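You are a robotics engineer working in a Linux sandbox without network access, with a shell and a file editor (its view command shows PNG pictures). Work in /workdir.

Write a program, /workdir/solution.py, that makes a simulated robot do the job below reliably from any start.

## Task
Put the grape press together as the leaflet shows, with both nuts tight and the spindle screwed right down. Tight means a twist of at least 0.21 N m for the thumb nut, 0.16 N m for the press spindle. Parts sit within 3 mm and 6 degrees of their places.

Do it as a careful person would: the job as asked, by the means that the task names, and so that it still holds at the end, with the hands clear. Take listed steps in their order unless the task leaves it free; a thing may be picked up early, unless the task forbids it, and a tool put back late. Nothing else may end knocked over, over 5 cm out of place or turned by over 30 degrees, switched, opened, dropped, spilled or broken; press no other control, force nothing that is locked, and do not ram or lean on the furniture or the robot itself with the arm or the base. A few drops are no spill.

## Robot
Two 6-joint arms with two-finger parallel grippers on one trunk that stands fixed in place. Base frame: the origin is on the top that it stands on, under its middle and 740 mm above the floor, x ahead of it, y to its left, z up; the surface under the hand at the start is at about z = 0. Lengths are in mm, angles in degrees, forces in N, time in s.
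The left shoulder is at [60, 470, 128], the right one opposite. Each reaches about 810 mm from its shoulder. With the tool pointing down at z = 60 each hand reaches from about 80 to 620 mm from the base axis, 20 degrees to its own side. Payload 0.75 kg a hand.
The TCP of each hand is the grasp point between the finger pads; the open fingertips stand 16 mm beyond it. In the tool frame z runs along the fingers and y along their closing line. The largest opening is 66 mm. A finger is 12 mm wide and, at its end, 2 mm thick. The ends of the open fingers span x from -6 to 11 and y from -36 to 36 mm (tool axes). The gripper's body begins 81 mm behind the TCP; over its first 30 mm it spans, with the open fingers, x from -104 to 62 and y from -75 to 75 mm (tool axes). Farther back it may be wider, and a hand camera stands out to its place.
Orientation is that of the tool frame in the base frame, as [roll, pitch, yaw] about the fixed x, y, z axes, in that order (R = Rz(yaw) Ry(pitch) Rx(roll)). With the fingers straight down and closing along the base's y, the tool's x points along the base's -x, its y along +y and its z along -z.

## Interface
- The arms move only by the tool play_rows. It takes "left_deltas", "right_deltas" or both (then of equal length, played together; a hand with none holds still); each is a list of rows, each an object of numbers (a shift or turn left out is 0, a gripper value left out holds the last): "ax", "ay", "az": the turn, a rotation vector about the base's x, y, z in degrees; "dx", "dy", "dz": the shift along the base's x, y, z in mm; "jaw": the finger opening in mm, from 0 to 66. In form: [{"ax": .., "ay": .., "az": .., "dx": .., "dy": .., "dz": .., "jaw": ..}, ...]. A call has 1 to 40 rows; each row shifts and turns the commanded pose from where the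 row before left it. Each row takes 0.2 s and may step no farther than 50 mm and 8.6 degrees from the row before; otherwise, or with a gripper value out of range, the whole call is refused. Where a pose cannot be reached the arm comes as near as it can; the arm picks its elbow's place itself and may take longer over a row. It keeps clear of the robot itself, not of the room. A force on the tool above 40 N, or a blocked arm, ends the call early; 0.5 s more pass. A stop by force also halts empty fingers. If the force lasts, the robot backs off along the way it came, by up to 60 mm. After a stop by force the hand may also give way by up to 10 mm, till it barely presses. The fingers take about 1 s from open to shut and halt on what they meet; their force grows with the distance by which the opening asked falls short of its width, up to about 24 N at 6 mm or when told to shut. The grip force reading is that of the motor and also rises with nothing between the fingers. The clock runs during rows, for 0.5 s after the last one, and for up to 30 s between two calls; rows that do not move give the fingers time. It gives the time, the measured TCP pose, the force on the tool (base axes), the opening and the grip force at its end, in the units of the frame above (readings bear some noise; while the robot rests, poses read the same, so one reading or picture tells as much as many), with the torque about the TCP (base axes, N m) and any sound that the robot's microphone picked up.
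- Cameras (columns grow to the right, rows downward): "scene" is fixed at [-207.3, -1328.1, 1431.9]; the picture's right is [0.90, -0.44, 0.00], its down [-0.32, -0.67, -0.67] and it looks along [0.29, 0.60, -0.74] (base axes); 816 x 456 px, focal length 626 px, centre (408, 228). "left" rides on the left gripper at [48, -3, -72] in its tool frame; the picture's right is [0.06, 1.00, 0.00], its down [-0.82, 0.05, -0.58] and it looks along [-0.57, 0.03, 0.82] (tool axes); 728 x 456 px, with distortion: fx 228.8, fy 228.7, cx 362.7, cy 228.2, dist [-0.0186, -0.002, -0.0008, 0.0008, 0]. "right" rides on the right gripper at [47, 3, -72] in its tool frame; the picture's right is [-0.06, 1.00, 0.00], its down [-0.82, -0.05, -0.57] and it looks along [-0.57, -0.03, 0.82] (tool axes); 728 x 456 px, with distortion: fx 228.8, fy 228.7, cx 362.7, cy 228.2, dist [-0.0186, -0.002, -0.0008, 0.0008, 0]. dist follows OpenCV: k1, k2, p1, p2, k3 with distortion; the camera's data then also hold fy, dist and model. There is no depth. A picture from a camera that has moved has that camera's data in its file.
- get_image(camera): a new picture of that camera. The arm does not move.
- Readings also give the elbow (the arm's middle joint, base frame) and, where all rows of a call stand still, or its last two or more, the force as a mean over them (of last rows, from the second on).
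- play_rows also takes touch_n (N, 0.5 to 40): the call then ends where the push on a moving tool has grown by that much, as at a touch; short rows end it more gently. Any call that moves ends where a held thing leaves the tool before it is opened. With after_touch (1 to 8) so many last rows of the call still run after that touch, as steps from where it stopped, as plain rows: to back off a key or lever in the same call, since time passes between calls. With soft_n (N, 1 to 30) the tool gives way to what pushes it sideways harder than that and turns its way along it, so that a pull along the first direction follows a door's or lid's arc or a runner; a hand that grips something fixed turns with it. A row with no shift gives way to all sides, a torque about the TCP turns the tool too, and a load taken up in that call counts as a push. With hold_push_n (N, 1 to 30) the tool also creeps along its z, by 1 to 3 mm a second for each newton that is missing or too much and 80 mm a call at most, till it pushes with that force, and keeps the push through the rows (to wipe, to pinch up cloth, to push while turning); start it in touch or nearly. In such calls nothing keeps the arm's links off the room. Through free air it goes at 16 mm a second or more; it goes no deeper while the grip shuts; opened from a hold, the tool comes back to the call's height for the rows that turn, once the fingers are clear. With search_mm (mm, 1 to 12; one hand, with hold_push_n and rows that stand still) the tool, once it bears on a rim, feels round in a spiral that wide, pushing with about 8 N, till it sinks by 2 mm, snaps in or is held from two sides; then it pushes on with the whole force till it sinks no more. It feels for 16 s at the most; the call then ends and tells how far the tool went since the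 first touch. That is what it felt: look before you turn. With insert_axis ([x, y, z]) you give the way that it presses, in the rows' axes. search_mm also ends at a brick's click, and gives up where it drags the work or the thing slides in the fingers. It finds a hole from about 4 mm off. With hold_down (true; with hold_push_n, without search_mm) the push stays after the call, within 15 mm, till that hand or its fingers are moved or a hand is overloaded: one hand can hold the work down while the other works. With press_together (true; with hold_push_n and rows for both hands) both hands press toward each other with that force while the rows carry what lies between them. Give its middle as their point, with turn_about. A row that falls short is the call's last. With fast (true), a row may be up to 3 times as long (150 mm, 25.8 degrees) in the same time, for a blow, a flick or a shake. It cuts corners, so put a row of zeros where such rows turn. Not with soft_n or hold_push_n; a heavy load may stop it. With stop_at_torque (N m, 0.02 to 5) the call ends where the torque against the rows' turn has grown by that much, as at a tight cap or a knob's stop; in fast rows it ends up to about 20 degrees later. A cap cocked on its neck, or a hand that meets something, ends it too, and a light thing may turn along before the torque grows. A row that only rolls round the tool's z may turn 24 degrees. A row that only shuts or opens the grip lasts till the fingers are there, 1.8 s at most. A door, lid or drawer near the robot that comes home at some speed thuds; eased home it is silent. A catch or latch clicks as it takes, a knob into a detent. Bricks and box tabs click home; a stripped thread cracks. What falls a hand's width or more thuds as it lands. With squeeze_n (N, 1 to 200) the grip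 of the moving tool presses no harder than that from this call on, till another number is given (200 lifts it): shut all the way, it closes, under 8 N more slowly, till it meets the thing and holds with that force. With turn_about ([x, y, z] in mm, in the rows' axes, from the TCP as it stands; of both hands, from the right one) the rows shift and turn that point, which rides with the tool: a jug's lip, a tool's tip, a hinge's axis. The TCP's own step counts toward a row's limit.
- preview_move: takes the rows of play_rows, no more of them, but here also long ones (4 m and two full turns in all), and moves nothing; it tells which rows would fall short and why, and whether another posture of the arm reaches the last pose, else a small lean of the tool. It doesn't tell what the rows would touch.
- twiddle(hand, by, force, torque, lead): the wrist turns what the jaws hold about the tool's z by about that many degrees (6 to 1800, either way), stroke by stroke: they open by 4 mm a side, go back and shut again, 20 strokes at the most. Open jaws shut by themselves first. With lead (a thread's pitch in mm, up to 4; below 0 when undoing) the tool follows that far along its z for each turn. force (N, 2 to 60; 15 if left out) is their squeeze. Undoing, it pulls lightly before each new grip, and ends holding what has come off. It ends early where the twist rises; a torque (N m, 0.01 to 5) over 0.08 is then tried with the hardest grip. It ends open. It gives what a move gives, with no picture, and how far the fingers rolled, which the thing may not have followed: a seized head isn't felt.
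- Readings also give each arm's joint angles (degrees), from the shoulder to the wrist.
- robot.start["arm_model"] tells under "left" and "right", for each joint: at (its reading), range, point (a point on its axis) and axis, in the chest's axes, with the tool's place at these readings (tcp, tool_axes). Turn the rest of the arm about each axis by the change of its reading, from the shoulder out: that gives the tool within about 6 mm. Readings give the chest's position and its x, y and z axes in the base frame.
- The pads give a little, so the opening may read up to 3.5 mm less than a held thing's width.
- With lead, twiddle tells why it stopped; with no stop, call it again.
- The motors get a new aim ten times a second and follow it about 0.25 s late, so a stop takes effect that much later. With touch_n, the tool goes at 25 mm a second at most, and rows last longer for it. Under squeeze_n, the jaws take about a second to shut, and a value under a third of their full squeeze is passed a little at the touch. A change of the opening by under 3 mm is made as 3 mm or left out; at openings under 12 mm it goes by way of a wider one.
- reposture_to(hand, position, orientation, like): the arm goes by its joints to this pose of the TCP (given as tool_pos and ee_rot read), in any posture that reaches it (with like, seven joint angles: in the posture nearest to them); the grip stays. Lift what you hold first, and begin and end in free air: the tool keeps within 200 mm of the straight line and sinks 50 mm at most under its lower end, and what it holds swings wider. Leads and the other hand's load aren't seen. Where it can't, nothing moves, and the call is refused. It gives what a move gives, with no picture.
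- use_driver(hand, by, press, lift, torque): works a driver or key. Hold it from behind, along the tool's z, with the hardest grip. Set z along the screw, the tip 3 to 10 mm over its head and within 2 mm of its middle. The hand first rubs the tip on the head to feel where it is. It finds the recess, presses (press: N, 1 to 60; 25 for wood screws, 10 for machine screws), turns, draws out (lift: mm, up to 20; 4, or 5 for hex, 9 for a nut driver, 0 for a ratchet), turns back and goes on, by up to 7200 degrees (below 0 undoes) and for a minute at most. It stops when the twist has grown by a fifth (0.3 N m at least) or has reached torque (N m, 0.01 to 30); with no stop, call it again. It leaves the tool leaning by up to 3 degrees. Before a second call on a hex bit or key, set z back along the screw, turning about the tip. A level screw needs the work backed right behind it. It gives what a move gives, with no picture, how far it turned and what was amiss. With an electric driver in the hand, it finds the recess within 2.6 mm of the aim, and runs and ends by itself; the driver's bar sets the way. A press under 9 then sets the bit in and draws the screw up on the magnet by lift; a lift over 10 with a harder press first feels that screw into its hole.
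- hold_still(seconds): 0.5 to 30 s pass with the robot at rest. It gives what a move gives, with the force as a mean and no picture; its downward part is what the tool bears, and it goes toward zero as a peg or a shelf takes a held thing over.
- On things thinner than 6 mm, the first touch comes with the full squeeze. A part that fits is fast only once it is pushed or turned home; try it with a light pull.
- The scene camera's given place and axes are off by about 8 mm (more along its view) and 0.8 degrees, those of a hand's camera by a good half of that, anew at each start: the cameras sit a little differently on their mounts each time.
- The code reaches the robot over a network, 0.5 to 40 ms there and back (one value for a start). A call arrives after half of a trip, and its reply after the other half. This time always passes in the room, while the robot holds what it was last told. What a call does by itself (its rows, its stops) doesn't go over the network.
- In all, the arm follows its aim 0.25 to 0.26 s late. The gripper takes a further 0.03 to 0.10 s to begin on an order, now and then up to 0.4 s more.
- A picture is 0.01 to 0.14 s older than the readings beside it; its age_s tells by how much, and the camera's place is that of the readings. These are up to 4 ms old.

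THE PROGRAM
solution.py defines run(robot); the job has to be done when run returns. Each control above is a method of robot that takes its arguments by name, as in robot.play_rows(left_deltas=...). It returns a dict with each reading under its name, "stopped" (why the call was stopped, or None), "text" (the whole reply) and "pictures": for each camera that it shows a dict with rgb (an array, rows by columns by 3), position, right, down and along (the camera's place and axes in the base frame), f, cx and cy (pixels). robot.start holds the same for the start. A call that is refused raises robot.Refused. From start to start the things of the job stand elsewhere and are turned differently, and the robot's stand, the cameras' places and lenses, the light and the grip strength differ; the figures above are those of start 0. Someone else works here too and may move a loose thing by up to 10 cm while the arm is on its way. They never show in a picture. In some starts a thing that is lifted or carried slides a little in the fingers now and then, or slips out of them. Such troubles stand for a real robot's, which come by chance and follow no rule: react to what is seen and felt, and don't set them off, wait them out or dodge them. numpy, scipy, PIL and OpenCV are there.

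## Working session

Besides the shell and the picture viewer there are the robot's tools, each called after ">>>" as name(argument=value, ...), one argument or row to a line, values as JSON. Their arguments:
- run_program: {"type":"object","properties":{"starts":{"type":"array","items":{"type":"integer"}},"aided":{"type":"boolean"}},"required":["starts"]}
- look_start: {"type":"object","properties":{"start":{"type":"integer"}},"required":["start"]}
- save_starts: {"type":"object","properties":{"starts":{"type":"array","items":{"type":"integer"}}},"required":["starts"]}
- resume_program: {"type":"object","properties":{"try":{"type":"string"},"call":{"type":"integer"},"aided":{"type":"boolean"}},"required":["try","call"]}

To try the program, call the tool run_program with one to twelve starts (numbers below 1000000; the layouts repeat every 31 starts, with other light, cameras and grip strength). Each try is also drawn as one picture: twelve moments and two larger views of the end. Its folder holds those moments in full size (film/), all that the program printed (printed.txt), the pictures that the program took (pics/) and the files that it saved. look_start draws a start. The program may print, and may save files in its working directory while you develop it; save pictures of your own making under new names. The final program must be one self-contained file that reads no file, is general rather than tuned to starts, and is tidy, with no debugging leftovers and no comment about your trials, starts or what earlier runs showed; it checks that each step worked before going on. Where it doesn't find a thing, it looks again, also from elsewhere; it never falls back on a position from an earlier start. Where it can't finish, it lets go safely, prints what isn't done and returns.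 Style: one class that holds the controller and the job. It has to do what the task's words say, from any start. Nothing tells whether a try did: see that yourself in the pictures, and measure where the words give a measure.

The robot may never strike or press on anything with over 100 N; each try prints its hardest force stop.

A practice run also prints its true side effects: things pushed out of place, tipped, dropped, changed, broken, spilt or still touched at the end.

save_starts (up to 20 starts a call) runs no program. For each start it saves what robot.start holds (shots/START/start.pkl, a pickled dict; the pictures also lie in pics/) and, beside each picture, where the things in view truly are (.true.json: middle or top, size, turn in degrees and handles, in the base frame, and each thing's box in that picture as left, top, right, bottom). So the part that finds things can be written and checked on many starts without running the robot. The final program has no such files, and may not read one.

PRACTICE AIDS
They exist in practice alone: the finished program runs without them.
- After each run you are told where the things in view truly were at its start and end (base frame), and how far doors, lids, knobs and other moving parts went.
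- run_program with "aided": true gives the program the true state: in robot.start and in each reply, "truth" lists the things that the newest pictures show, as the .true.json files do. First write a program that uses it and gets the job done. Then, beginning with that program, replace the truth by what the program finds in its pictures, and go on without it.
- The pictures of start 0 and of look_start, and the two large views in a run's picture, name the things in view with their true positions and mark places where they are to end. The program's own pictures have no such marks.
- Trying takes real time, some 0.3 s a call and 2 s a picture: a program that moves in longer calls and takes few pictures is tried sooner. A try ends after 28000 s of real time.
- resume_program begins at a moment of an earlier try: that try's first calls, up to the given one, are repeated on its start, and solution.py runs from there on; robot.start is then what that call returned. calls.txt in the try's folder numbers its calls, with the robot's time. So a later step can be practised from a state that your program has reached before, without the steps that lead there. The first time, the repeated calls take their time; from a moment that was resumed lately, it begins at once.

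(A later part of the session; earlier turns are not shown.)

```bash
cd /workdir/src; cat h_handle.py
```

```text
    # ------------------------------------------------------------ planning a grasp

    def headroom(self, thing, pose, depth):
        """How far a thing has to be over this pose to be well clear of all around it."""
        rises = np.arange(depth + 22, depth + 130, 8.0)
        free = room(np.array([shift(z=rise) @ pose for rise in rises]), skin(thing.shape.solids), self.solids([thing])) > 14
        return rises[free.argmax()] if free.any() else rises[-1]

    def effort(self, arm, tool, width, depth, rise, solids):
        """How awkward it is to have the tool here, to draw it back and to lift it; infinite if it cannot be done."""
        poses = [tool, shift(z=depth + 8) @ tool, tool @ shift(z=-30), shift(z=rise) @ tool]
        postures = []
        for pose, give in zip(poses, (0, 0, 4, (rise - depth) / 7)):
            postures.append(self.posture(arm, pose, give))
            if postures[-1] is None:
                return np.inf
        balls, postures = hand_balls(width + 8), np.array(postures)
        poses = np.array(poses + [tool @ shift(z=-15), shift(z=rise / 2) @ tool])
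        space = min(room(poses, balls, solids, table=False).min(), room(tool, balls[balls[:, 2] < -20], []),
                    room(links(arm.side, postures)[0], FOREARM_BALLS, solids).min() - 8)
        if space < 1.5 or room(tool, balls, []) < 0:
            return np.inf
        strain = max(0, 14 - joint_room(arm.side, postures[:2]).min()) / 6 + abs(postures[0, 3]) / 60 + abs(postures[0, 5]) / 200
        return strain + max(0, 58 - postures[0, 2]) / 25 + max(0, 10 - space) / 2.5

    def efforts(self, thing, places, keys=None, crowd=()):
        """For each arm and grasp, or for those given: the least effort of having the thing at one of the places,
        with its turn and that place. The crowd are solids that are only thought to be there."""
        table, turns = {}, symmetries(thing.shape)
        for place, arm in product(places, self.arms.values()):
            pose = seat_of(place)
            numbers = [number for number, hold in enumerate(thing.shape.grasps)
                       if (keys is None or (arm.side, number) in keys) and (place.base is None or hold.cost < MAKESHIFT)]
            if not numbers or apart(pose, SHOULDER[arm.side]) > 860:
                continue
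            rise = self.headroom(thing, pose, place.depth)
            solids = [solid for solid in [*self.obstacles(arm, [thing]), *crowd] if gaps(pose[None, :3, 3], [solid], 400)[0] < 400]
            for number, turn in product(numbers, turns):
                hold = thing.shape.grasps[number]
                cost = self.effort(arm, pose @ turn @ hold.pose, hold.width, place.depth, rise, solids) + hold.cost / 2
                if cost < table.get((arm.side, number), [np.inf])[0]:
                    table[arm.side, number] = cost, turn, place
        return table

    def pair(self, thing, picks, places):
        """The easiest way to take the thing to a place with one grasp, or None. Grasps that were tried on it count less."""
        costs = {key: picks[key][0] + places[key][0] + 2 * thing.tried.count(key) for key in picks if key in places}
        if not costs:
            return None
        key = min(costs, key=costs.get)
        hold, first, (placing, final, place) = thing.shape.grasps[key[1]], picks[key][1], places[key]
        return Record(arm=self.arms[key[0]], key=key, thing=thing, turn=first @ inverse(final), hold=final @ hold.pose,
                      width=hold.width, place=place, cost=costs[key], placing=placing, picks=picks)

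    def grounded(self, thing):
        """The thing's pose, but right on the table if that is where it lies."""
        ground = thing.pose @ inverse(thing.rest)
        return level(ground) @ thing.rest if thing.base is None and abs(ground[2, 3]) < 9 and tilt(ground) < 6 else thing.pose

    def sunk(self, thing):
        """How deep a loose thing may stand in another."""
        return 0 if abs((self.grounded(thing) @ inverse(thing.rest))[2, 3]) < 1 else 22

    def picks(self, thing):
        return self.efforts(thing, [target(None, self.grounded(thing), self.sunk(thing))])

    def slots(self):
        return [target(rack, slot, 19.5) for rack in self.named("rack") for slot in SLOTS]

    def pockets(self):
        return [target(self.pan, seat, RING_TOP - FLOOR) for seat in POCKETS]

    def vacant(self, thing, places, margin=1):
        """Those of the places that nothing else of the thing's kind is in the way of."""
        others = self.solids([other for other in self.things if other is thing or other.shape is not thing.shape])
        return [place for place in places if room(seat_of(place), skin(thing.shape.solids), others, table=False) > margin]

    def resting_places(self, thing, sides):
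        """Places where the thing can be put down for a while in reach of these arms, the best first."""
        slots = self.vacant(thing, self.slots()) if thing.shape is STAVE else []
        slots.sort(key=lambda slot: apart(seat_of(slot), thing.pose))
        if slots and len(sides) == 1:
            return slots
        yaws = np.arange(0, 360 if thing.shape is SPINDLE else thing.shape.period or 1, 30)
        spots = [(x, y) for x, y in product(range(130, 540, 20), range(-450, 451, 20))
                 if all(220 < length(np.subtract((x, y), SHOULDER[side][:2, 3])) < 740 for side in sides)]
        poses = np.array([shift(x, y) @ about(2, yaw) @ rest_of(thing.shape) for (x, y), yaw in product(spots, yaws)])
        space = room(poses, skin(thing.shape.solids)[::5], self.solids([thing]) + ROBOT, table=False)
        reach = np.max([np.abs(length(poses[:, :2, 3] - SHOULDER[side][:2, 3]) - 420) for side in sides], axis=0)
        order = np.argsort(reach / 6 - np.minimum(space, 60) + self.random.uniform(0, 30, len(poses)))
        return slots + [target(None, pose, 0) for pose in poses[order[space[order] > 14][:120]]]

    def stopover(self, thing, picks, places):
        """A plan that sets the thing down where a second grasp can take it on to its place, or else where it lies freer."""
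        plans, spare = [], []
        for stop in self.resting_places(thing, {side for side, _ in [*picks, *places]}) if picks and places else ():
            if first := self.pair(thing, picks, self.efforts(thing, [stop], picks)):
                second = self.pair(thing, self.efforts(thing, [stop], places), places)
                first.cost += second.cost if second else 20
                (plans if second else spare).append(first)
            if len(plans) == 4:
                break
        return min(plans or spare[:1], key=lambda plan: plan.cost, default=None)

    def plan(self, thing, options):
        """How to take the thing to one of these places, or to a stopover if that is much easier; None if there is no way."""
        picks, places = self.picks(thing), self.efforts(thing, options)
        direct = self.pair(thing, picks, places)
        if direct and direct.cost < 8:
            return direct
        detour = self.stopover(thing, picks, places)
        return detour if not direct or detour and detour.cost < direct.cost - 1 else direct

    # ------------------------------------------------------------ taking hold and letting go

    def inspect(self, arm, thing, tool):
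        """Looks at a thing from just behind where the tool is or will be; tells whether the thing is there."""
        spot, turn, solids = carry(tool, PAD), shift(*-tool[:3, 3]) @ tool, self.obstacles(arm)
        for distance in np.arange(140, 260, 20) + 0.25 * np.ptp(thing.shape.edges[:, :3], axis=0).max():
            joints = self.posture(arm, camera_on(spot, distance, turn), 14)
            if joints is not None and self.clearance(arm, joints, solids) > 14:
                break
        else:
            joints = self.vantage(arm, spot, 220)
        self.travel(arm, joints)
        view = self.view(self.snap(arm))
        if thing.base is None:
            return self.observe(view, thing, 8, 10)
        if not self.observe(view, thing.base, 3 if thing.base is self.pan else 8, 8) and thing.base is not self.pan:
            return False
        return self.behold_member(view, thing, thing.pose)

    def fit_member(self, view, thing, guess, spread, tries):
        """Fits a thing that stands in or on another. The spindle may have turned any way."""
        best = NO_FIT
        for turn in (0, -15, 15, -35, 35, -60, 60, 90) if thing.shape is SPINDLE else (0,):
            result = best_fit(view, thing.shape, guess @ about(2, turn), spread, tries, self.solids([thing]))
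            if (best := max(best, result, key=lambda result: result.match)).match > 0.55:
                break
        return best

    def behold_member(self, view, thing, seat):
        """Tells whether a thing is seen at its seat, or a little above it, and betters its pose."""
        play, turn, tries = (2, 10, 6) if thing.shape.thread else (1, 2, 4)
        results = [(self.fit_member(view, thing, shift(z=rise) @ seat, (play, play, play + rise / 7, 2, 2, turn), tries), rise)
                   for rise in ((0,) if thing.firm else (0, 6, 13))]
        result, _ = max(results, key=lambda item: item[0].match - 0.06 * (item[1] > 0))
        if result.match > 0.42:
            thing.pose = result.pose
        return result.match > 0.42

    def backed_off(self, arm, tool, thing):
        """The joints with the tool drawn back along itself till the fingers are clear of the thing."""
        poses = np.array([tool @ shift(z=-back) for back in range(20, 70, 6)])
        free = room(poses, hand_balls(round(arm.gap)), placed(thing.pose, thing.shape.solids), table=False) > 11
        for pose in poses[free.argmax() if free.any() else -1::-1]:
            if (joints := self.posture(arm, pose, 10)) is not None:
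                return joints
        raise Setback("the hand cannot draw back")

    def approach(self, arm, thing, hold, width):
        """Brings the open fingers to just short of the thing."""
        tool, solids = thing.pose @ hold, self.obstacles(arm, [thing])
        self.set_jaw(arm, next((width + more for more in (18, 14, 11) if room(tool, hand_balls(width + more), solids, table=False) > 4
                                and room(self.grounded(thing) @ hold, hand_balls(width + more), []) > 0.5), width + 8))
        before = self.backed_off(arm, tool, thing)
        self.travel(arm, before)
        self.settle(arm, before, 2.0)

    def last_look(self, arm, thing):
        """Tells whether the thing is still before the fingers, and betters its pose."""
        result = best_fit(self.view(self.snap(arm)), thing.shape, thing.pose, (1.5, 1.5, 1, 0.7, 0.7, 1.5), 6, self.solids([thing]),
                          enough=0.55)
        if there := result.match > 0.42:
            thing.pose = result.pose
        return there

    def reach_round(self, arm, thing, hold):
        """Puts the open fingers round the thing; gives the joints that they came from."""
        tool, before = thing.pose @ hold, arm.joints
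        goal = self.reaching(arm, tool, 3)
        self.glide(arm, goal, 8)
        self.settle(arm, goal, 1.3)
        if length(carry(self.tool(arm), PAD) - carry(tool, PAD)) > 4.5:
            self.glide(arm, before)
            self.search(thing)
            raise Setback(f"the fingers did not get round the {thing.name}")
        return before

    def holds(self, arm):
        return arm.width - 5.5 < arm.gap < arm.width + 4

    def pick(self, plan):
        arm, thing = plan.arm, plan.thing
        thing.tried.append(plan.key)
        thing.rest, thing.pose = thing.rest @ plan.turn, (expected := thing.pose @ plan.turn)
        for _ in range(2):
            if not self.inspect(arm, thing, thing.pose @ plan.hold):
                self.search(thing)
            if apart(thing.pose, expected) > 15 or length(twist(inverse(expected) @ thing.pose)[3:]) > 12:
                raise Setback(f"the {thing.name} has moved")
            self.approach(arm, thing, plan.hold, plan.width)
            if self.last_look(arm, thing):
                break
        before = self.reach_round(arm, thing, plan.hold)
        off = twist(shift(*-PAD) @ inverse(self.tool(arm)) @ thing.pose @ plan.hold @ shift(*PAD))
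        arm.width = plan.width
        self.relax(arm)
        self.set_jaw(arm, 0)
        if not self.holds(arm):
            self.set_jaw(arm, min(plan.width + 10, WIDE))
            self.glide(arm, before)
            self.search(thing)
            raise Setback(f"the grip on the {thing.name} failed")
        rise = self.headroom(thing, thing.pose, self.sunk(thing))
        off *= (1, 0, 1, thing.shape is SPINDLE, 1, 0)
        arm.grip = arm.first_grip = shift(*PAD) @ frame(off[:3], off[3:]) @ shift(*-PAD) @ inverse(plan.hold)
        arm.held, thing.base = thing, None
        start = self.tool(arm) @ arm.grip
        if not self.glide(arm, self.carrying(arm, start, rise, rise / 4), 9):
            raise Setback(f"the {thing.name} did not come free")

    def release(self, arm):
        thing = arm.held
        thing.pose = self.tool(arm) @ arm.grip
        self.relax(arm)
        self.set_jaw(arm, arm.width + 8)
        arm.held = None
        self.glide(arm, self.backed_off(arm, self.tool(arm), thing), 8)

    # ------------------------------------------------------------ putting a part in its place

    def carrying(self, arm, pose, height, give=3.0):
        """The joints that have the held thing so high over this pose."""
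        joints = self.posture(arm, shift(z=height) @ pose @ inverse(arm.grip), give, arm.grip[:3, 3])
        if joints is None:
            raise Setback(f"the place for the {arm.held.name} is out of reach")
        return joints

    def in_hand(self, arm, view):
        """Fits the held thing in the hand's own picture."""
        tool, thing = self.tool(arm), arm.held
        spread = np.array((2, 0.8, 1.5, 5 if thing.name in ("spindle", "hoop") else 1.5, 3, 1.5))
        pivot, others = inverse(arm.first_grip) @ shift(*PAD), self.solids([thing])
        result = best_fit(view, thing.shape, tool @ arm.first_grip, spread, 4, others, pivot)
        if result.match < 0.62:
            slid = best_fit(view, thing.shape, tool @ arm.grip, spread * (3, 1, 4, 2, 3, 1), 25, others, pivot)
            if slid.match > result.match + 0.1:
                result, arm.first_grip = slid, inverse(tool) @ slid.pose
        if result.match < 0.35:
            result = Record(pose=tool @ arm.grip, frame=tool @ arm.grip @ pivot, doubt=np.diag(np.square(2 * spread)))
        return result

    def behold_base(self, view, base, thing, doubt, tries, others=()):
        """Fits the base that a held thing is over. For a nut the stud is fitted too, as the whole press places it too roughly."""
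        result = self.behold(view, base, doubt, tries, others)
        if thing.shape is NUT:
            end = about(2, 180 * (carry(inverse(base.pose), thing.pose[:3, 3])[0] < 0))
            stud = best_fit(view, STUD, (result or base).pose @ end, (2.5, 2.5, 1, 0.3, 0.3, 0.7), 12,
                            [*placed(thing.pose, NUT.solids), *others], shift(POST_RADIUS, 0, STUD_TOP), 0.8)
            if stud.match > 0.55 and stud.share > 0.4:
                result, stud.pose = stud, stud.pose @ end
        return result

    def sight(self, arm, base):
        """Sees how the held thing sits in the fingers and where its base is; tells whether the base was seen."""
        if not self.holds(arm):
            raise Setback(f"the {arm.held.name} slipped out of the fingers")
        view, thing, watcher = self.view(self.snap(arm)), arm.held, self.other(arm)
        part = self.in_hand(arm, view)
        thing.pose = part.pose
        own = base and (self.behold_base(view, base, thing, 3, 4) or self.behold_base(view, base, thing, 10, 20))
        if own:
            self.relocate(base, own.pose)
        if base and watcher.watching:
            view, hand = self.view(self.snap(watcher)), self.other_arm(watcher)
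            if again := self.behold_base(view, base, thing, 12, 12, hand):
                own = own or Record(pose=base.pose, frame=base.pose, doubt=np.diag(np.square((6, 6, 4, 1, 1, 1))))
                change = again.pose @ inverse(base.pose)
                seen = best_fit(view, thing.shape, change @ thing.pose, (8, 8, 8, 3, 3, 3), 20,
                                placed(change, self.solids([thing]) + hand))
                if seen.match > 0.5:
                    thing.pose, pose = fused(part, own, seen, again, view.eye)
                    self.relocate(base, pose)
        arm.grip = inverse(self.tool(arm)) @ thing.pose
        return base is None or own is not None

    def dip_per_mm(self, arm):
        return np.degrees(1 / apart(self.tool(arm) @ arm.grip, SHOULDER[arm.side]))

    def line_up(self, arm, joints):
        """Gets the held thing a few mm over where these joints have it, so that the shoulder alone can dip it there.

        Gives the joints at the end of that dip."""
        tip = arm.grip[:3, 3]
        for attempt in range(12):
            goal = self.spare_wrist(arm, joints, tip, 1.0 if attempt < 3 else 2.5)
            dipped, hover = arm.joints.copy(), goal.copy()
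            dipped[1], height = goal[1], (goal[1] - arm.joints[1]) / self.dip_per_mm(arm)
            miss = apart(self.tool(arm, dipped) @ arm.grip, self.tool(arm, goal) @ arm.grip)
            if (goal[3:] == arm.joints[3:]).all() and miss < 0.45 + 0.04 * attempt and 1 < height < 14:
                break
            hover[1] = arm.joints[1] if 3 < height < 12 else goal[1] - 7 * self.dip_per_mm(arm)
            self.play(arm, [hover], learn=True)
        return goal

    def dip(self, arm, angle):
        """Turns the shoulder alone."""
        goal = arm.joints.copy()
        goal[1] = angle
        return self.play(arm, np.linspace(arm.joints, goal, 5)[1:])

    def height_over(self, arm, place):
        return (self.tool(arm) @ arm.grip)[2, 3] - seat_of(place)[2, 3]

    def peek(self, arm, place):
        """Holds a nut out of the way, so that the camera sees the stud that it would hide."""
        tool = self.tool(arm)
        ray = carry(tool, PAD) - carry(tool, CAMERA)
        aside = np.clip(30 + 30 * length(ray[:2]) / ray[2], 0, 30) * -tool[:2, 0] / length(tool[:2, 0])
        self.glide(arm, self.carrying(arm, shift(*aside) @ seat_of(place), place.depth + 20, 7), 9, rest=True)
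        self.sight(arm, place.base)
        self.glide(arm, self.carrying(arm, seat_of(place), place.depth + 9, 5), 9)

    def sight_in(self, arm, place, stray):
        """Lines the held thing up by sight, this far beside its seat; gives the joints that have it at the brink."""
        for _ in range(3):
            before, hides = self.tool(arm), arm.held.shape is NUT
            if hides:
                self.peek(arm, place)
            else:
                self.sight(arm, place.base)
            goal = self.line_up(arm, self.carrying(arm, shift(*stray) @ seat_of(place), place.depth))
            change = twist(inverse(before @ arm.grip) @ self.tool(arm) @ arm.grip)
            if (hides or length(change[:2]) < 4) and length(change[3:]) < 2 + 2 * hides:
                break
        return goal

    def threaded(self, arm, place):
        """Sees whether each hole of the held thing has come down with the hand, and round its stud."""
        if (holes := arm.held.shape.holes) is None:
            return True
        height, expected = self.height_over(arm, place), carry(self.tool(arm) @ arm.grip, holes)
        self.sight(arm, None)
        seen = carry(arm.held.pose, holes)
        return (height + (seen - expected)[:, 2].max() < place.depth - 2.5
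                and all(length((seen - carry(seat_of(place), holes))[:, :2]) < 5 + length(holes) / 30))

    def enter(self, arm, place):
        """Lines the held thing up over its seat and dips it, again and again, until it goes in."""
        for attempt in range(14):
            if attempt == 2 and not self.other(arm).watching:
                self.stand_by(arm, place)
            goal = self.sight_in(arm, place, self.random.normal(size=2) * np.clip(0.3 * (attempt - 1), 0, 1.5))
            for push in (7, 12):
                self.dip(arm, goal[1] + push * self.dip_per_mm(arm))
                if self.height_over(arm, place) < place.depth - 4.5:
                    if self.threaded(arm, place) and self.press_home(arm, place):
                        return
                    self.glide(arm, self.carrying(arm, seat_of(place), place.depth + 10, 5), 9)
                    break
            else:
                self.dip(arm, goal[1] - 7 * self.dip_per_mm(arm))
        raise Setback(f"the {arm.held.name} does not go in")

    def press_home(self, arm, place):
        """Takes the held thing down to its seat; tells whether it got there, as far as the joints can tell."""
        for push in (3, 9):
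            start = self.tool(arm) @ arm.grip
            goal = self.carrying(arm, shift(*start[:2, 3] - seat_of(place)[:2, 3]) @ seat_of(place), -push, 6)
            self.glide(arm, self.spare_wrist(arm, goal, arm.grip[:3, 3], 1.2), 5)
            if (height := self.height_over(arm, place)) < 1.5 or height > 25:
                break
        return height < max(7, place.depth / 3)

    def hover(self, arm, place):
        """Carries the held thing to just over its place."""
        rise = self.headroom(arm.held, seat_of(place), place.depth)
        give = (rise - place.depth) / 5 + 3
        self.travel(arm, self.carrying(arm, seat_of(place), rise, give))
        if not self.sight(arm, place.base):
            self.stand_by(arm, place)
            if not self.sight(arm, place.base):
                place.base.lost = True
                raise Setback(f"the {place.base.name} is not where it was")
        if rise > place.depth + 30:
            self.settle(arm, self.carrying(arm, seat_of(place), rise, give), 2.0, arm.grip[:3, 3])
        self.glide(arm, self.carrying(arm, seat_of(place), place.depth + 9, 5), 9)

    def put(self, arm, place):
        thing = arm.held
        self.hover(arm, place)
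        if place.depth:
            self.enter(arm, place)
        else:
            self.press_home(arm, place)
        self.release(arm)
        self.other(arm).watching = False
        thing.base, thing.firm, thing.pose = place.base, False, seat_of(place)
        thing.rest = rest_of(thing.shape) if place.base is None else np.eye(4)
```

```bash
cd /workdir/src; cat i_screw.py j_job.py
```

```text
    # ------------------------------------------------------------ screwing

    def stance(self, thing):
        """The arm, the least leaning turn of its tool and the lean with which it can roll over the thing."""
        spot = carry(thing.pose, (0, 0, thing.shape.thread.grip))
        arms = sorted(self.arms.values(), key=lambda arm: apart(thing.pose, SHOULDER[arm.side]))
        for lean, arm, aside in product(range(0, 40, 2), arms, (0, 45, 90)):
            facing = heading(spot - SHOULDER[arm.side][:3, 3])
            turn = pointing(facing - aside * arm.outward, lean) @ about(2, -aside * arm.outward)
            postures = [self.posture(arm, shift(*spot) @ turn @ shift(*-TIPS) @ shift(z=-back))
                        for back in (0, thing.shape.thread.lift + 8)]
            if all(joints is not None for joints in postures) and postures[0][2] > 52 - lean / 2:
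                return arm, turn, lean
        raise Setback(f"the {thing.name} is out of reach")

    def rolled(self, aim, angle, step=8.3):
        """Aims that turn the wrist alone to this angle."""
        return list(np.linspace(aim, np.r_[aim[:5], angle], int(abs(angle - aim[5]) / step) + 2)[1:])

    def wrist_twist(self, arm):
        return np.dot(arm.torque, -links(arm.side, arm.joints)[2][:3, 2])

    def height_on_thread(self, thing):
        return (inverse(self.pan.pose) @ thing.pose)[2, 3] - thing.shape.thread.seat

    def is_down(self, thing):
        """Whether a thing is as far down on its thread as the camera can tell."""
        return self.height_on_thread(thing) < 3.5

    def gauge(self, arm, thing):
        """Sees how far down a thing is on its thread, how it is turned and just where that thread is."""
        view = self.view(self.snap(arm))
        self.observe(view, self.pan, 2)
        result = self.fit_member(view, thing, thing.pose, (2, 2, 3, 0.7, 0.7, 10), 9)
        if result.match < 0.42:
            raise Setback(f"the {thing.name} is not seen on its thread")
        self.relocate(self.pan, shift(*(result.pose - thing.pose)[:2, 3]) @ self.pan.pose)
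        change = twist(inverse(thing.pose) @ result.pose)
        thing.pose = thing.pose @ frame((0, 0, change[2]), (0, 0, change[5]))

    def steady(self, arm, joints, slack):
        """Gets the fingertips to where these joints have them, in height to within slack; tells whether it did."""
        for _ in range(10):
            if not arm.sure:   # after a stop the aim is unknown, but it is no farther from a free arm than friction allows
                arm.aim = np.clip(arm.aim, *np.sort(arm.joints + self.leads(arm, arm.joints), axis=0))
            tips = carry(self.tool(arm), TIPS)
            off = tips - carry(self.tool(arm, joints), TIPS)
            goal = self.spare_wrist(arm, joints, TIPS, 1.5)
            if length(off[:2]) < 2.8 and abs(joints[5] - arm.joints[5]) < 8:
                if abs(off[2]) < slack:
                    return True
                goal = arm.joints.copy()
                goal[2] += np.degrees(off[2] / length(tips[:2] - links(arm.side, goal)[0][:2, 3]))
            self.play(arm, [goal if joint_room(arm.side, goal) > 0 else joints], learn=True, rest=True)
        return False

    def take_turn(self, arm, thing, turn, first, look):
        """Lets go of a thing that is being screwed and gets ready for a new grip, with the wrist rolled back to about first."""
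        thread = thing.shape.thread

        def joints(back):
            rolls = np.arange(first, first + max(thing.shape.period, 1), 2)
            roll = rolls[np.abs((turn @ about(2, rolls))[:, :3, 1] @ thing.pose[:3, 1]).argmin()]
            spot = carry(thing.pose, (0, 0, thread.grip - np.clip(self.height_on_thread(thing) / 2, 0, 2.5)))
            return self.reaching(arm, shift(*spot) @ turn @ about(2, roll) @ shift(*-TIPS) @ shift(z=-back), 4)

        if thread.lift:
            lifted = np.r_[joints(thread.lift)[:5], arm.joints[5]]
            self.play(arm, list(np.linspace(arm.joints, lifted, 4)[1:]) + [lifted] + self.rolled(lifted, joints(0)[5]), jaw=thread.opening)
        else:
            self.send(arm, self.rolled(arm.aim, joints(0)[5]), jaw=thread.opening)
        if look:
            self.gauge(arm, thing)
        if thread.lift:
            self.steady(arm, joints(thread.lift), 6)
            self.glide(arm, joints(0), 8, rest=True)
        if not self.steady(arm, joints(0), thread.slack + np.clip(self.height_on_thread(thing) / 3, 0, 1.5)):
            raise Setback(f"the fingers did not get round the {thing.name}")

    def wind(self, arm, thing, angle, step, **options):
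        """Grips the thing and turns it on till the wrist is at this angle; tells whether nothing stopped it."""
        before = arm.joints[5]
        ran = self.send(arm, self.rolled(arm.aim, angle, step), jaw=0, **options)
        if not self.holds(arm):
            raise Setback(f"the fingers slid off the {thing.name}")
        turned = arm.joints[5] - before
        thing.pose = thing.pose @ frame((0, 0, -turned / 360 * thing.shape.thread.pitch), (0, 0, -turned))
        return ran

    def tighten(self, arm, thing, angle):
        """Turns on in small steps; tells whether the twist got high enough, or so high that the fingers slip, and gives its peak."""
        twists, tight = [0], thing.shape.thread.tight
        for _ in range(int(angle / 3.5)):
            self.wind(arm, thing, arm.aim[5] + 3.5, 2)
            twists.append(self.wrist_twist(arm))
            if done := twists[-1] > tight + 0.16 or tight + 0.07 < twists[-2] > twists[-1] - 0.02:
                break
        return done, max(twists)

    def screw_down(self, thing):
        """Spins a thing down in wide strokes, and tightens it in short ones once it gets stiff."""
        thread, period = thing.shape.thread, thing.shape.period
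        arm, turn, lean = self.stance(thing)
        swing = 90 if period else 115 if lean < 10 else np.degrees(np.arcsin(0.16 / np.sin(np.radians(lean))))
        hold = inverse(thing.pose) @ shift(*carry(thing.pose, (0, 0, thread.grip))) @ turn @ shift(*-TIPS)
        self.make_sure(arm, thing, thing.pose @ hold, 8)
        self.approach(arm, thing, hold, thread.width)
        self.gauge(arm, thing)
        arm.width, middle, unseen, stiff, proofs = thread.width, arm.joints[5], 0, self.is_down(thing), 0
        if not thread.lift:
            self.glide(arm, self.reaching(arm, thing.pose @ hold, 4), 8, rest=True)
        for _ in range(int(thread.turns * 180 / swing) + 16):
            look = stiff or unseen > 400
            self.take_turn(arm, thing, turn, -10 - period / 2 if stiff else -swing - period / 6, look)
            unseen = (0 if look else unseen) + 2 * swing
            if stiff:
                done, peak = self.tighten(arm, thing, min(swing + 10, 35)) if self.is_down(thing) else (False, 0)
                stiff, proofs = peak >= thread.tight, (proofs + 1) * done
            else:
                stiff = not self.wind(arm, thing, middle + swing, 6 if self.is_down(thing) else 8.3, stop_at_torque=0.17 + lean / 600)
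            if proofs > (lean >= 10):   # leaning fingers rub, which may pass for a twist once
                thing.firm = True
                break
            if stiff:
                self.relax(arm)
        self.relax(arm)
        self.set_jaw(arm, thread.opening)
        self.glide(arm, self.backed_off(arm, self.tool(arm), thing), 8)
        if not thing.firm:
            raise Setback(f"the {thing.name} does not screw down")

    # ------------------------------------------------------------ the job

    def stock_rack(self, rack):
        """Sees which of the rack's staves still stand in it; the others are lost."""
        view = self.view(self.look_at(self.nearest_arm(rack.pose), carry(rack.pose, (0, 0, 60)), 270))
        self.observe(view, rack)
        for stave in self.named("stave"):
            if stave.base is rack and not self.behold_member(view, stave, stave.pose):
                stave.base, stave.firm, stave.lost = None, False, True

    def search(self, thing):
        """Finds a thing again that was moved or has fallen."""
        if thing is self.pan:
            return self.find_pan_again()
        if thing.base is not None and thing.base is not self.pan and not thing.lost:
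            self.search(thing.base)
            return self.stock_rack(thing.base)
        members = [member for member in self.things if member.base is thing]
        looks = looks_of(thing.shape)
        if members:
            looks = [at_rest(joined([(member.shape, inverse(thing.pose) @ member.pose) for member in [thing] + members]),
                             np.eye(4), 360, thing.shape.patch)]
        arm, thing.lost = self.nearest_arm(thing.pose), True
        shots = []
        for swing in (0, 65, -65):
            with suppress(Setback):
                shots.append(self.look_at(arm, (*thing.pose[:2, 3], 20), 330, swing=swing, lean=10))
        own, pose = self.find(arm, looks, [shots], [thing] + members)
        if own is None and shots and not members:
            own, pose = self.find_stray(thing, shots)
        if own is None:
            own, pose = self.find(arm, looks, self.surveys(arm), [thing] + members)
        if own is None:
            raise Setback(f"the {thing.name} was not found")
        turn = min(symmetries(thing.shape), key=lambda turn: length(twist(inverse(thing.pose) @ pose @ own.rest @ turn)[3:]))
        self.relocate(thing, pose @ own.rest @ turn)
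        thing.base, thing.rest, thing.lost = None, own.rest @ turn, False

    def rise(self, arm):
        """Takes the hand out of a tight spot."""
        if self.clearance(arm, arm.joints, self.obstacles(arm)) < 12:
            self.relax(arm)
            tool = self.tool(arm)
            for way in (50, 35, 20):
                if (joints := self.posture(arm, shift(z=way) @ tool if arm.held else tool @ shift(z=-way), 8)) is not None:
                    self.glide(arm, joints, 8)
                    break

    def set_aside(self, arm):
        """Puts down what the hand holds."""
        thing, options = arm.held, []
        thing.pose = self.tool(arm) @ arm.grip
        for place in self.resting_places(thing, [arm.side])[:15]:
            rise, solids = self.headroom(thing, seat_of(place), place.depth), self.obstacles(arm)
            for turn in symmetries(thing.shape):
                effort = self.effort(arm, seat_of(place) @ inverse(arm.grip @ turn), arm.width, place.depth, rise, solids)
                options.append((effort + len(options) / 50, place, turn))
        cost, place, turn = min(options, key=lambda option: option[0], default=(np.inf, None, None))
        if cost == np.inf:
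            raise Setback(f"there is no place to put the {thing.name} down")
        arm.grip, arm.first_grip = arm.grip @ turn, arm.first_grip @ turn
        self.put(arm, place)

    def recover(self):
        """After a setback: frees the hands and finds what is lost."""
        for arm in self.arms.values():
            arm.watching = False
            if arm.held and not self.holds(arm):
                arm.held.pose, arm.held.lost, arm.held = self.tool(arm) @ arm.grip, True, None
            self.rise(arm)
        for arm in self.arms.values():
            if arm.held:
                self.set_aside(arm)
        for thing in self.things:
            if thing.lost:
                self.search(thing)

    def get_bearings(self):
        """Clears the hands from the middle, takes pictures of the table, and calibrates the arms on the pan."""
        for arm in self.arms.values():
            self.take_aim(arm)
            self.play(arm, np.linspace(arm.joints, arm.joints + (0, -7, 0, 0, 4, 0), 4)[1:])
        for arm in self.arms.values():
            arm.shots = self.survey(arm, 330)
        self.calibrate()
        leaflets = self.candidates([shot for arm in self.arms.values() for shot in arm.shots[2:]], LEAFLET, self.solids(), 20)
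        self.wall = max(self.wall, left_edge(map(self.view, self.arms["left"].shots)) + 30)
        self.unknown[0] = box((100, 800), (-700, 700), (0, 100))
        if leaflets and leaflets[0].match > 0.6:
            self.add("leaflet", LEAFLET, leaflets[0].pose)
            del self.unknown[1]

    def take_stock(self):
        """Finds the next of the things on the table. The block is only in the way, and need not be found."""
        side, name, own = self.wanted[0]
        arm = self.arms[side]
        outlooks = chain((arm.shots, self.other(arm).shots), self.surveys(arm))
        look, pose = self.find(arm, [FULL_RACK] if own is RACK else looks_of(own), outlooks)
        if look is not None:
            thing = self.add(name, own, pose @ look.rest)
            thing.rest, self.wall = look.rest, max(self.wall, carry(pose, look.edges[:, :3])[:, 1].max() + 45)
            for slot in SLOTS if own is RACK else ():
                self.add("stave", STAVE, pose @ slot, thing)
        elif own is not BLOCK:
            raise Setback(f"the {name} was not found")
        del self.wanted[0]
        if not self.wanted:
            del self.unknown[0]

    def named(self, name):
        return [thing for thing in self.things if thing.name == name]

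    def find_pan_again(self):
        """Looks for the pan, with all that is fitted to it, where it was and then all around."""
        old, arm = level(self.pan.pose), self.nearest_arm(self.pan.pose)
        for swing in (0, 40, -40):
            view = self.view(self.look_at(arm, carry(old, (0, 0, 60)), 360, swing=swing, lean=10))
            places, results = [old] + likely_places(view, PAN, 2) + likely_places(view, FITTED_HOOP, 2), [NO_FIT]
            for place, turn in product(places, (0, -8, 8, -15, 15)):
                self.relocate(self.pan, shift(*place[:2, 3] - old[:2, 3]) @ old @ about(2, turn))
                results.append(self.behold(view, self.pan, 10) or NO_FIT)
            found = merit(result := max(results, key=merit)) > 0.45
            self.relocate(self.pan, result.pose if found else old)
            if found:
                self.pan.lost = False
                return
        raise Setback("the pan was not seen again")

    def bring(self, thing, options):
        """Picks the thing up for one of these places, by way of stopovers if need be; gives the plan."""
        for _ in range(3):
            if (plan := self.plan(thing, options)) is None:
                break
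            self.pick(plan)
            if plan.place.base is self.pan:
                return plan
            self.put(plan.arm, plan.place)
        raise Setback(f"no grasp takes the {thing.name} to its place")

    def make_sure(self, arm, thing, tool, slack):
        """Makes sure that a part is on the pan where it is thought to be: from behind the tool, in doubt from other sides."""
        seat = inverse(self.pan.pose) @ thing.pose

        def sits():
            off = inverse(self.pan.pose @ seat) @ thing.pose
            return seen and length(off[:3, 3]) < slack and tilt(off) < slack + 1

        seen = self.inspect(arm, thing, tool)
        for looker, swing in ((arm, 50), (self.other(arm), 0), (arm, -50)):
            if sits():
                break
            with suppress(Setback):
                if looker is not arm:
                    self.find_pan_again()
                view = self.view(self.look_at(looker, carry(self.pan.pose @ seat, (0, 0, 50)), 230, swing=swing, lean=25))
                seen |= bool(self.observe(view, self.pan, 8, 10)) and self.behold_member(view, thing, self.pan.pose @ seat)
        if not sits():
            thing.base, thing.lost = None, True
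            raise Setback(f"the {thing.name} does not sit in its place")
        thing.pose = self.pan.pose @ seat

    def finish(self, plan, slack=3.5):
        """Puts the held part in its place on the pan."""
        self.put(plan.arm, plan.place)
        self.make_sure(plan.arm, plan.thing, self.tool(plan.arm), slack)
        plan.thing.firm = plan.thing.shape.thread is None

    def fit_part(self, name, seat, depth):
        self.finish(self.bring(self.named(name)[0], [target(self.pan, seat, depth)]))

    def urgency(self, plan):
        """How much sooner than others a pocket should be filled: it may be hard now, or get so once the others are full."""
        crowd = [solid for seat in POCKETS if seat is not plan.place.seat for solid in placed(self.pan.pose @ seat, STAVE.solids)]
        later = min((cost for cost, *_ in self.efforts(plan.thing, [plan.place], plan.picks, crowd).values()), default=20)
        return (2 * max(plan.placing, later) + 6 * (abs(plan.place.seat[1, 3]) < 1)
                + apart(seat_of(plan.place), SHOULDER[plan.arm.side]) / 60 - 1.5 * plan.arm.parked)

    def next_stave(self):
        """The plan for the stave that had best go in next: a stray one, else that for the hardest pocket."""
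        racked = [stave for stave in self.unfitted("stave") if stave.base is not None and stave.base is not self.pan]
        for stave in (stave for stave in self.unfitted("stave") if all(stave is not other for other in racked)):
            if plan := self.plan(stave, self.vacant(stave, self.pockets())):
                return plan
        if not racked:
            return None
        tables = [self.efforts(racked[0], [pocket]) for pocket in self.vacant(racked[0], self.pockets())]
        plans = [[self.pair(stave, picks, places) for places in tables] for stave in racked for picks in [self.picks(stave)]]
        matches = zip(*linear_sum_assignment([[plan.cost if plan else 40 for plan in row] for row in plans]))
        if chosen := [plans[row][column] for row, column in matches if plans[row][column]]:
            return max(chosen, key=self.urgency)
        return next(filter(None, (self.stopover(stave, self.picks(stave), places) for stave in racked for places in tables)), None)

    def fit_stave(self, _):
        if (plan := self.next_stave()) is None:
            raise Setback("no grasp takes a stave to a pocket")
        self.pick(plan)
        if plan.place.base is self.pan:
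            self.finish(plan)
        else:
            self.put(plan.arm, plan.place)

    def fit_screw(self, name, holes, top):
        """Screws down the part that is on its thread; if none is, sets one on."""
        thing = max(self.unfitted(name), key=lambda thing: thing.base is self.pan)
        if thing.base is self.pan:
            return self.screw_down(thing)
        start, yaws = thing.shape.thread.start, range(0, thing.shape.period or 1, 15)
        options = [target(self.pan, shift(x, 0, start) @ about(2, yaw), top - start) for x, yaw in product(holes, yaws)]
        self.finish(self.bring(thing, self.vacant(thing, options)), 6)

    def unfitted(self, name):
        return [thing for thing in self.named(name) if not (thing.base is self.pan and thing.firm)]

    def persist(self, left, step, *details):
        """Repeats a step till nothing is left for it to do, and recovers from its setbacks."""
        in_vain, shaken = 0, False
        while (before := left()) or shaken:
            try:
                if shaken:
                    self.recover()
                shaken = False
                if before:
                    step(*details)
            except (Setback, self.robot.Refused) as setback:
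                print(f"Setback: {setback}.")
                shaken = True
            in_vain = 0 if left() < before else in_vain + 1
            if in_vain > MOST_TRIES:
                raise Setback("a step was tried too often")

    def steps(self):
        """The leaflet's steps: the parts' name, how they are fitted and where."""
        return (("drain board", self.fit_part, shift(z=FLOOR), RING_TOP - FLOOR),
                ("stave", self.fit_stave),
                ("hoop", self.fit_part, shift(z=HOOP_SEAT) @ about(2, 15), 14),
                ("pressing plate", self.fit_part, shift(z=PLATE_SEAT), HOOP_SEAT + 18 - PLATE_SEAT),
                ("beam", self.fit_part, shift(z=BEAM_SEAT), STUD_TOP - BEAM_SEAT),
                ("thumb nut", self.fit_screw, (-POST_RADIUS, POST_RADIUS), STUD_TOP),
                ("spindle", self.fit_screw, (0,), BEAM_SEAT + 28))

    def prepare(self):
        self.persist(lambda: self.pan is None, self.get_bearings)
        self.persist(lambda: len(self.wanted), self.take_stock)

    def assemble(self, steps):
        for name, step, *details in steps:
            self.persist(lambda: len(self.unfitted(name)), step, name, *details)

    def stand_down(self, arm):
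        """Lets go of what the hand may still hold, on a free spot or else on what is below, and takes the hand clear."""
        arm.watching = False
        with suppress(Setback, self.robot.Refused):
            self.rise(arm)
            if arm.held and self.holds(arm):
                self.set_aside(arm)
        with suppress(Setback, self.robot.Refused):
            if arm.held and self.holds(arm):
                self.sense(self.robot.play_rows(**{f"{arm.side}_deltas": [{"dz": -10}] * 40}, touch_n=18))
                arm.aim, arm.sure = arm.joints.copy(), False
                self.release(arm)
            arm.held = None
            self.park(arm)

    def do_job(self):
        try:
            self.prepare()
            self.assemble(self.steps())
        except (Setback, self.robot.Refused):
            print("Giving up.")
        finally:
            for arm in sorted(self.arms.values(), key=lambda arm: arm.parked):
                self.stand_down(arm)
            undone = [name for name, *_ in self.steps() if self.unfitted(name) or not self.named(name)]
            print(f"Not fitted: {', '.join(undone)}." if undone else "The press is put together.")
```

```bash
cd /workdir/src; cat x_dev.py build.sh; cat ../dev/t3.py; cat ../dev/lg; cat ../dev/sh.py
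```

```text
# ======== development harness
import pickle, time, traceback, sys, base64, zlib, io, os
np.set_printoptions(linewidth=200, suppress=True, precision=1)
LOG = open('log.txt', 'w')
def say(*a): print(*a, file=LOG, flush=True)
TRACE = open('trace.txt', 'w')
class Rec:
    def __init__(s, r, n=0): s.r = r; s.start = r.start; s.Refused = r.Refused; s.n = n; s.last = r.start; s.truth = {}
    def __getattr__(s, n):
        def f(**k):
            s.n += 1
            try: o = getattr(s.r, n)(**k)
            except s.r.Refused as e: say(s.n, n, 'REFUSED', e); raise
            if n != 'get_image':
                s.last = o; h = k.get('hand') or ('left' if 'left_deltas' in k else 'right'); rows = k.get(h + '_deltas', [])
                print(s.n, n[:5], h[0], len(rows), 'd', np.array([sum(r.get(a, 0) for r in rows) for a in ('dx', 'dy', 'dz', 'ax', 'ay', 'az')]), 'p', np.array(o[h + '_tool_pos']), 'q', np.delete(o[h + '_joint angles'], 2), 'F', o[h + '_force'], 'T', o[h + '_ft_torque'], 'g', o[h + '_finger_gap'], o[h + '_finger_force'], 'STOP' * bool(o.get('stopped')), file=TRACE, flush=True)
                notes = [l for l in o['text'].split('\n') if not l.startswith(('left_', 'right_', 'time', 'chest', 'truth'))]
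                if o.get('stopped') or n != 'play_rows' or any(w in o['text'] for w in ('reach', 'sound', 'hear')): say(s.n, n, (o.get('stopped') or '')[:90], '|', ' '.join(x for x in notes if 'joints allow' not in x)[:300])
            else: s.truth = o.get('truth')
            return o
        return f
SHAPES = {k: v for k, v in globals().items() if isinstance(v, Record) and hasattr(v, 'solids')}
class Pk(pickle.Pickler):
    def persistent_id(s, o): return next((k for k, v in SHAPES.items() if v is o), None)
class Up(pickle.Unpickler):
    def persistent_load(s, k): return SHAPES[k]
_best_fit = best_fit; FITS = []; CUR = Record(n=0)
def best_fit(view, own, guess, spread, tries, *a, **k):
    r = _best_fit(view, own, guess, spread, tries, *a, **k)
    name = next((k for k, v in SHAPES.items() if v is own), 'group')
    if r.pose is not None:
        FITS.append((view.n, own.edges[::1] if name == 'group' else None, name, view.pose, r.pose, r.match, guess))
        if CUR.n: say('    fit', view.n, name, f'{r.match:.2f}/{r.share:.2f}', 'd', twist(inverse(guess) @ r.pose), 'at', r.pose[:3, 3])
    elif CUR.n: say('    fit', view.n, name, 'none')
    return r
class Dev(Assembler):
    def snap(s, arm):
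        shot = super().snap(arm); shot.n = s.robot.n; p = shot.picture
        cv2.imwrite(f'v{shot.n}.png', p['rgb'][..., ::-1]); META[shot.n] = dict(pic={k: v for k, v in p.items() if k != 'rgb'}, side=arm.side, joints=shot.joints, gap=shot.gap, truth=s.robot.truth, grip=arm.grip if arm.held else None)
        return shot
    def view(s, shot):
        v = super().view(shot); v.n = shot.n
        if shot.n in META: META[shot.n].update(camera=v.pose, tool=s.tool(shot.arm, shot.joints))
        return v
    def send(s, arm, aims, **k):
        q0, a0 = arm.joints.copy(), arm.aim.copy(); ok = super().send(arm, aims, **k); r = s.robot.last
        JOINTS.append(dict(n=s.robot.n, side=arm.side, q0=q0, a0=a0, aims=np.array(aims), a=arm.aim.copy(), q=arm.joints.copy(), ok=ok, held=arm.held and arm.held.name, F=r[arm.side + '_force'], T=r[arm.side + '_ft_torque'], opt=k)); return ok
    def mark(s, tag):
        for a in s.arms.values(): a.shots = []
        pickle.dump((META, FITS), open('meta.pkl', 'wb'))
        b = io.BytesIO(); Pk(b).dump({k: v for k, v in vars(s).items() if k != 'robot'}); open(f'state{s.robot.n}.pkl', 'wb').write(b.getvalue())
        say(f'== {tag} call {s.robot.n} t={s.robot.last.get("time", 0):.0f} cpu={time.process_time():.0f}')
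    def pick(s, p):
        say(s.robot.n, 'pick', p.thing.name, p.arm.side, 'at', p.thing.pose[:3, 3], 'w', p.width, 'tilt', round(180 - tilt(p.thing.pose @ p.hold)), 'cost', round(p.cost, 1), 'to', seat_of(p.place)[:3, 3])
        super().pick(p); say(s.robot.n, '  gap', p.arm.gap)
    def sight(s, arm, base):
        r = super().sight(arm, base); t = arm.held
        say(s.robot.n, '  sight', r, 'grip change', twist(shift(*-PAD) @ arm.grip @ inverse(arm.first_grip) @ shift(*PAD)), 'on base', twist(inverse(base.pose) @ t.pose) if base else '', 'tilt', round(tilt(t.pose), 1)); s.truths(t.name.split()[-1], 'pan'); return r
    def truths(s, *names):
        for o in s.robot.truth or []:
            if any(n in o['name'] for n in names): say('      truth', {k: v for k, v in o.items() if k not in ('box', 'size')})
    def line_up(s, arm, j):
        n = s.robot.n; g = super().line_up(arm, j); d = arm.joints.copy(); d[1] = g[1]
        say(s.robot.n, '  line_up', s.robot.n - n, 'calls; miss', (s.tool(arm, d) @ arm.grip - s.tool(arm, g) @ arm.grip)[:3, 3], 'ang', twist(s.tool(arm) @ inverse(s.tool(arm, j)))[3:], 'lead', (arm.lead - LEAD).ravel()); return g
    def height_over(s, arm, p):
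        h = super().height_over(arm, p); say(s.robot.n, f'  height {h:.1f} of {p.depth} off', (s.tool(arm) @ arm.grip - seat_of(p))[:2, 3], 'F', s.robot.last[arm.side + '_force'], 'gap', arm.gap); return h
    def recover(s):
        say(s.robot.n, 'RECOVER'); s.mark('trouble'); s.scene()
        super().recover(); s.mark('recovered')
    def scene(s, *names):
        if s.robot.start.get('truth') is not None:
            cv2.imwrite(f'scene{s.robot.n + 1}.png', s.robot.get_image(camera='scene')['pictures']['scene']['rgb'][..., ::-1]); s.truths(*names)
    def where(s, arm, tag=''):
        r = s.robot.last; P = inverse(s.pan.pose) @ s.tool(arm) @ arm.grip
        say(s.robot.n, tag, 'at', P[:3, 3], 'tilt', round(tilt(P), 1), 'roll', round(arm.joints[5], 1), 'F', r[arm.side + '_force'], 'T', r[arm.side + '_ft_torque'], 'g', arm.gap, r[arm.side + '_finger_force'], 'sound' if 'sound' in r['text'] else '')
    def wind(s, arm, thing, *a, **k):
        q = arm.joints[5]; ran = super().wind(arm, thing, *a, **k); r = s.robot.last; P = inverse(s.pan.pose) @ s.tool(arm) @ shift(z=16)
        say(s.robot.n, f'  wind {q:.0f}>{arm.joints[5]:.0f} {ran} twist {s.wrist_twist(arm):.2f} tips', P[:3, 3], 'F', r[arm.side + '_force'], 'T', r[arm.side + '_ft_torque'], 'g', arm.gap); return ran
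    def gauge(s, arm, thing):
        p = thing.pose; super().gauge(arm, thing); say(s.robot.n, '  gauge', (inverse(s.pan.pose) @ thing.pose)[:3, 3], 'change', twist(inverse(p) @ thing.pose)[[0, 1, 2, 5]])
    def threaded(s, arm, p):
        r = super().threaded(arm, p)
        if arm.held.shape.holes is not None: say(s.robot.n, '  threaded', r, carry(inverse(seat_of(p)) @ arm.held.pose, arm.held.shape.holes).ravel())
        return r
    def stance(s, thing):
        r = super().stance(thing); say(s.robot.n, 'stance', r[0].side, r[2]); return r
    def screw_down(s, t):
        s.mark('on ' + t.name); super().screw_down(t); s.mark(t.name); s.scene('pan')
    def finish(s, p, *a):
        super().finish(p, *a); s.mark(p.thing.name)
META = {}; JOINTS = []
_print = print
def print(*a, **k):
    if 'file' not in k: say('!!', *a)
    _print(*a, **k)
def run(robot):
    d = Dev.__new__(Dev) if STATE else Dev(Rec(robot, RESUME))
    try:
        if STATE:
            vars(d).update(Up(io.BytesIO(zlib.decompress(base64.b64decode(STATE)))).load()); d.robot = Rec(robot, RESUME); CUR.n = 1; vars(d).setdefault('wall', max(590, d.pan.pose[1, 3] + 675))
            for a in d.arms.values(): a.lead = LEAD.copy(); vars(a).setdefault('watching', False); vars(a).setdefault('shots', [])
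            for t in d.things: vars(t).setdefault('lost', False); vars(t).setdefault('tried', [])
            if 'left_tool_pos' in robot.start: d.sense(robot.start)
        script(d)
    except Exception as e:
        say(traceback.format_exc()); print('FAILED', d.robot.n, repr(e))
    finally:
        pickle.dump((META, FITS), open('meta.pkl', 'wb')); pickle.dump(JOINTS, open('joints.pkl', 'wb')); d.mark('end')
#!/bin/bash
# build.sh script.py [run_dir call]  -> development solution.py
cd /workdir/src
cat [a-j]_*.py x_dev.py > ../solution.py
if [ -n "$2" ]; then python -c "
import zlib,base64;print('RESUME=$3;STATE=',repr(base64.b64encode(zlib.compress(open('/workdir/runs/$2/state$3.pkl','rb').read())).decode()))" >> ../solution.py; else echo "RESUME=0;STATE=None" >> ../solution.py; fi
cat $1 >> ../solution.py; python -m py_compile ../solution.py
from full import *
def load(run,n):
    d=state(run,n)
    for a in d.arms.values(): vars(a).setdefault('watching',False)
    for t in d.things: vars(t).setdefault('lost',False); vars(t).setdefault('tried',[])
    return d
if __name__=='__main__':
    d=load('030_start0',658)
    print([(t.name,t.firm,t.base is d.pan) for t in d.things if t.name!='stave'])
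    sp = d.named('spindle')[0]; sp.pose = sp.pose @ shift(z=2); sp.rest = SPINDLE_REST
    t=time.time()
    pk=d.picks(sp); place=target(d.pan, shift(z=139.5), 38.5); pl=d.places(sp,place)
    p=d.pair(sp,pk,pl,place) or d.stopover(sp,pk,pl,place); print(p and (p.arm.side,p.cost,seat_of(p.place)[:3,3]), time.time()-t)
    d=load('023_start0',82) if os.path.exists('/workdir/runs/023_start0/state82.pkl') else load('022_start0',82)
    t=time.time();p=d.next_stave();print(p.arm.side,p.cost,p.key,time.time()-t)
#!/bin/bash
# lg run [from-regex] : condensed log
f=$(ls -d /workdir/runs/$1* | head -1)/log.txt
sed -n "/${2:-.}/,\$p" $f | grep -v "^    fit\|'oak stave'\|grape press pan\|^  File\|^    [ ~^a-z]*(.*)$\|~~" | sed "s/lead \[.*//; s/'name': //; s/'centre': //; s/'foot_top_z': //; s/\.0\([],]\)/\1/g" | cut -c1-${3:-170}
"""sh.py run scale x0 y0 x1 y1 n... : pictures with fits"""
from lib import *
R=Run(sys.argv[1]);sc=int(sys.argv[2]);x0,y0,x1,y1=map(int,sys.argv[3:7]);ims=[]
for n in sys.argv[7:]:
    if n[0]=='s': ims.append(cv2.resize(cv2.imread(f'{R.dir}/scene{n[1:]}.png')[90:90+(y1-y0)//2,300:300+(x1-x0)//2],None,fx=2*sc,fy=2*sc,interpolation=cv2.INTER_CUBIC))
    elif n[0]=='r': ims.append(cv2.resize(cv2.imread(f'{R.dir}/v{n[1:]}.png')[y0:y1,x0:x1],None,fx=sc,fy=sc,interpolation=cv2.INTER_CUBIC))
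    else: ims.append(R.show(int(n),sc)[y0*sc:y1*sc,x0*sc:x1*sc])
c=min(len(ims),max(1,1900//((x1-x0)*sc)))
mont(ims,c,'/workdir/tmp/a.png',1,sys.argv[7:])
```

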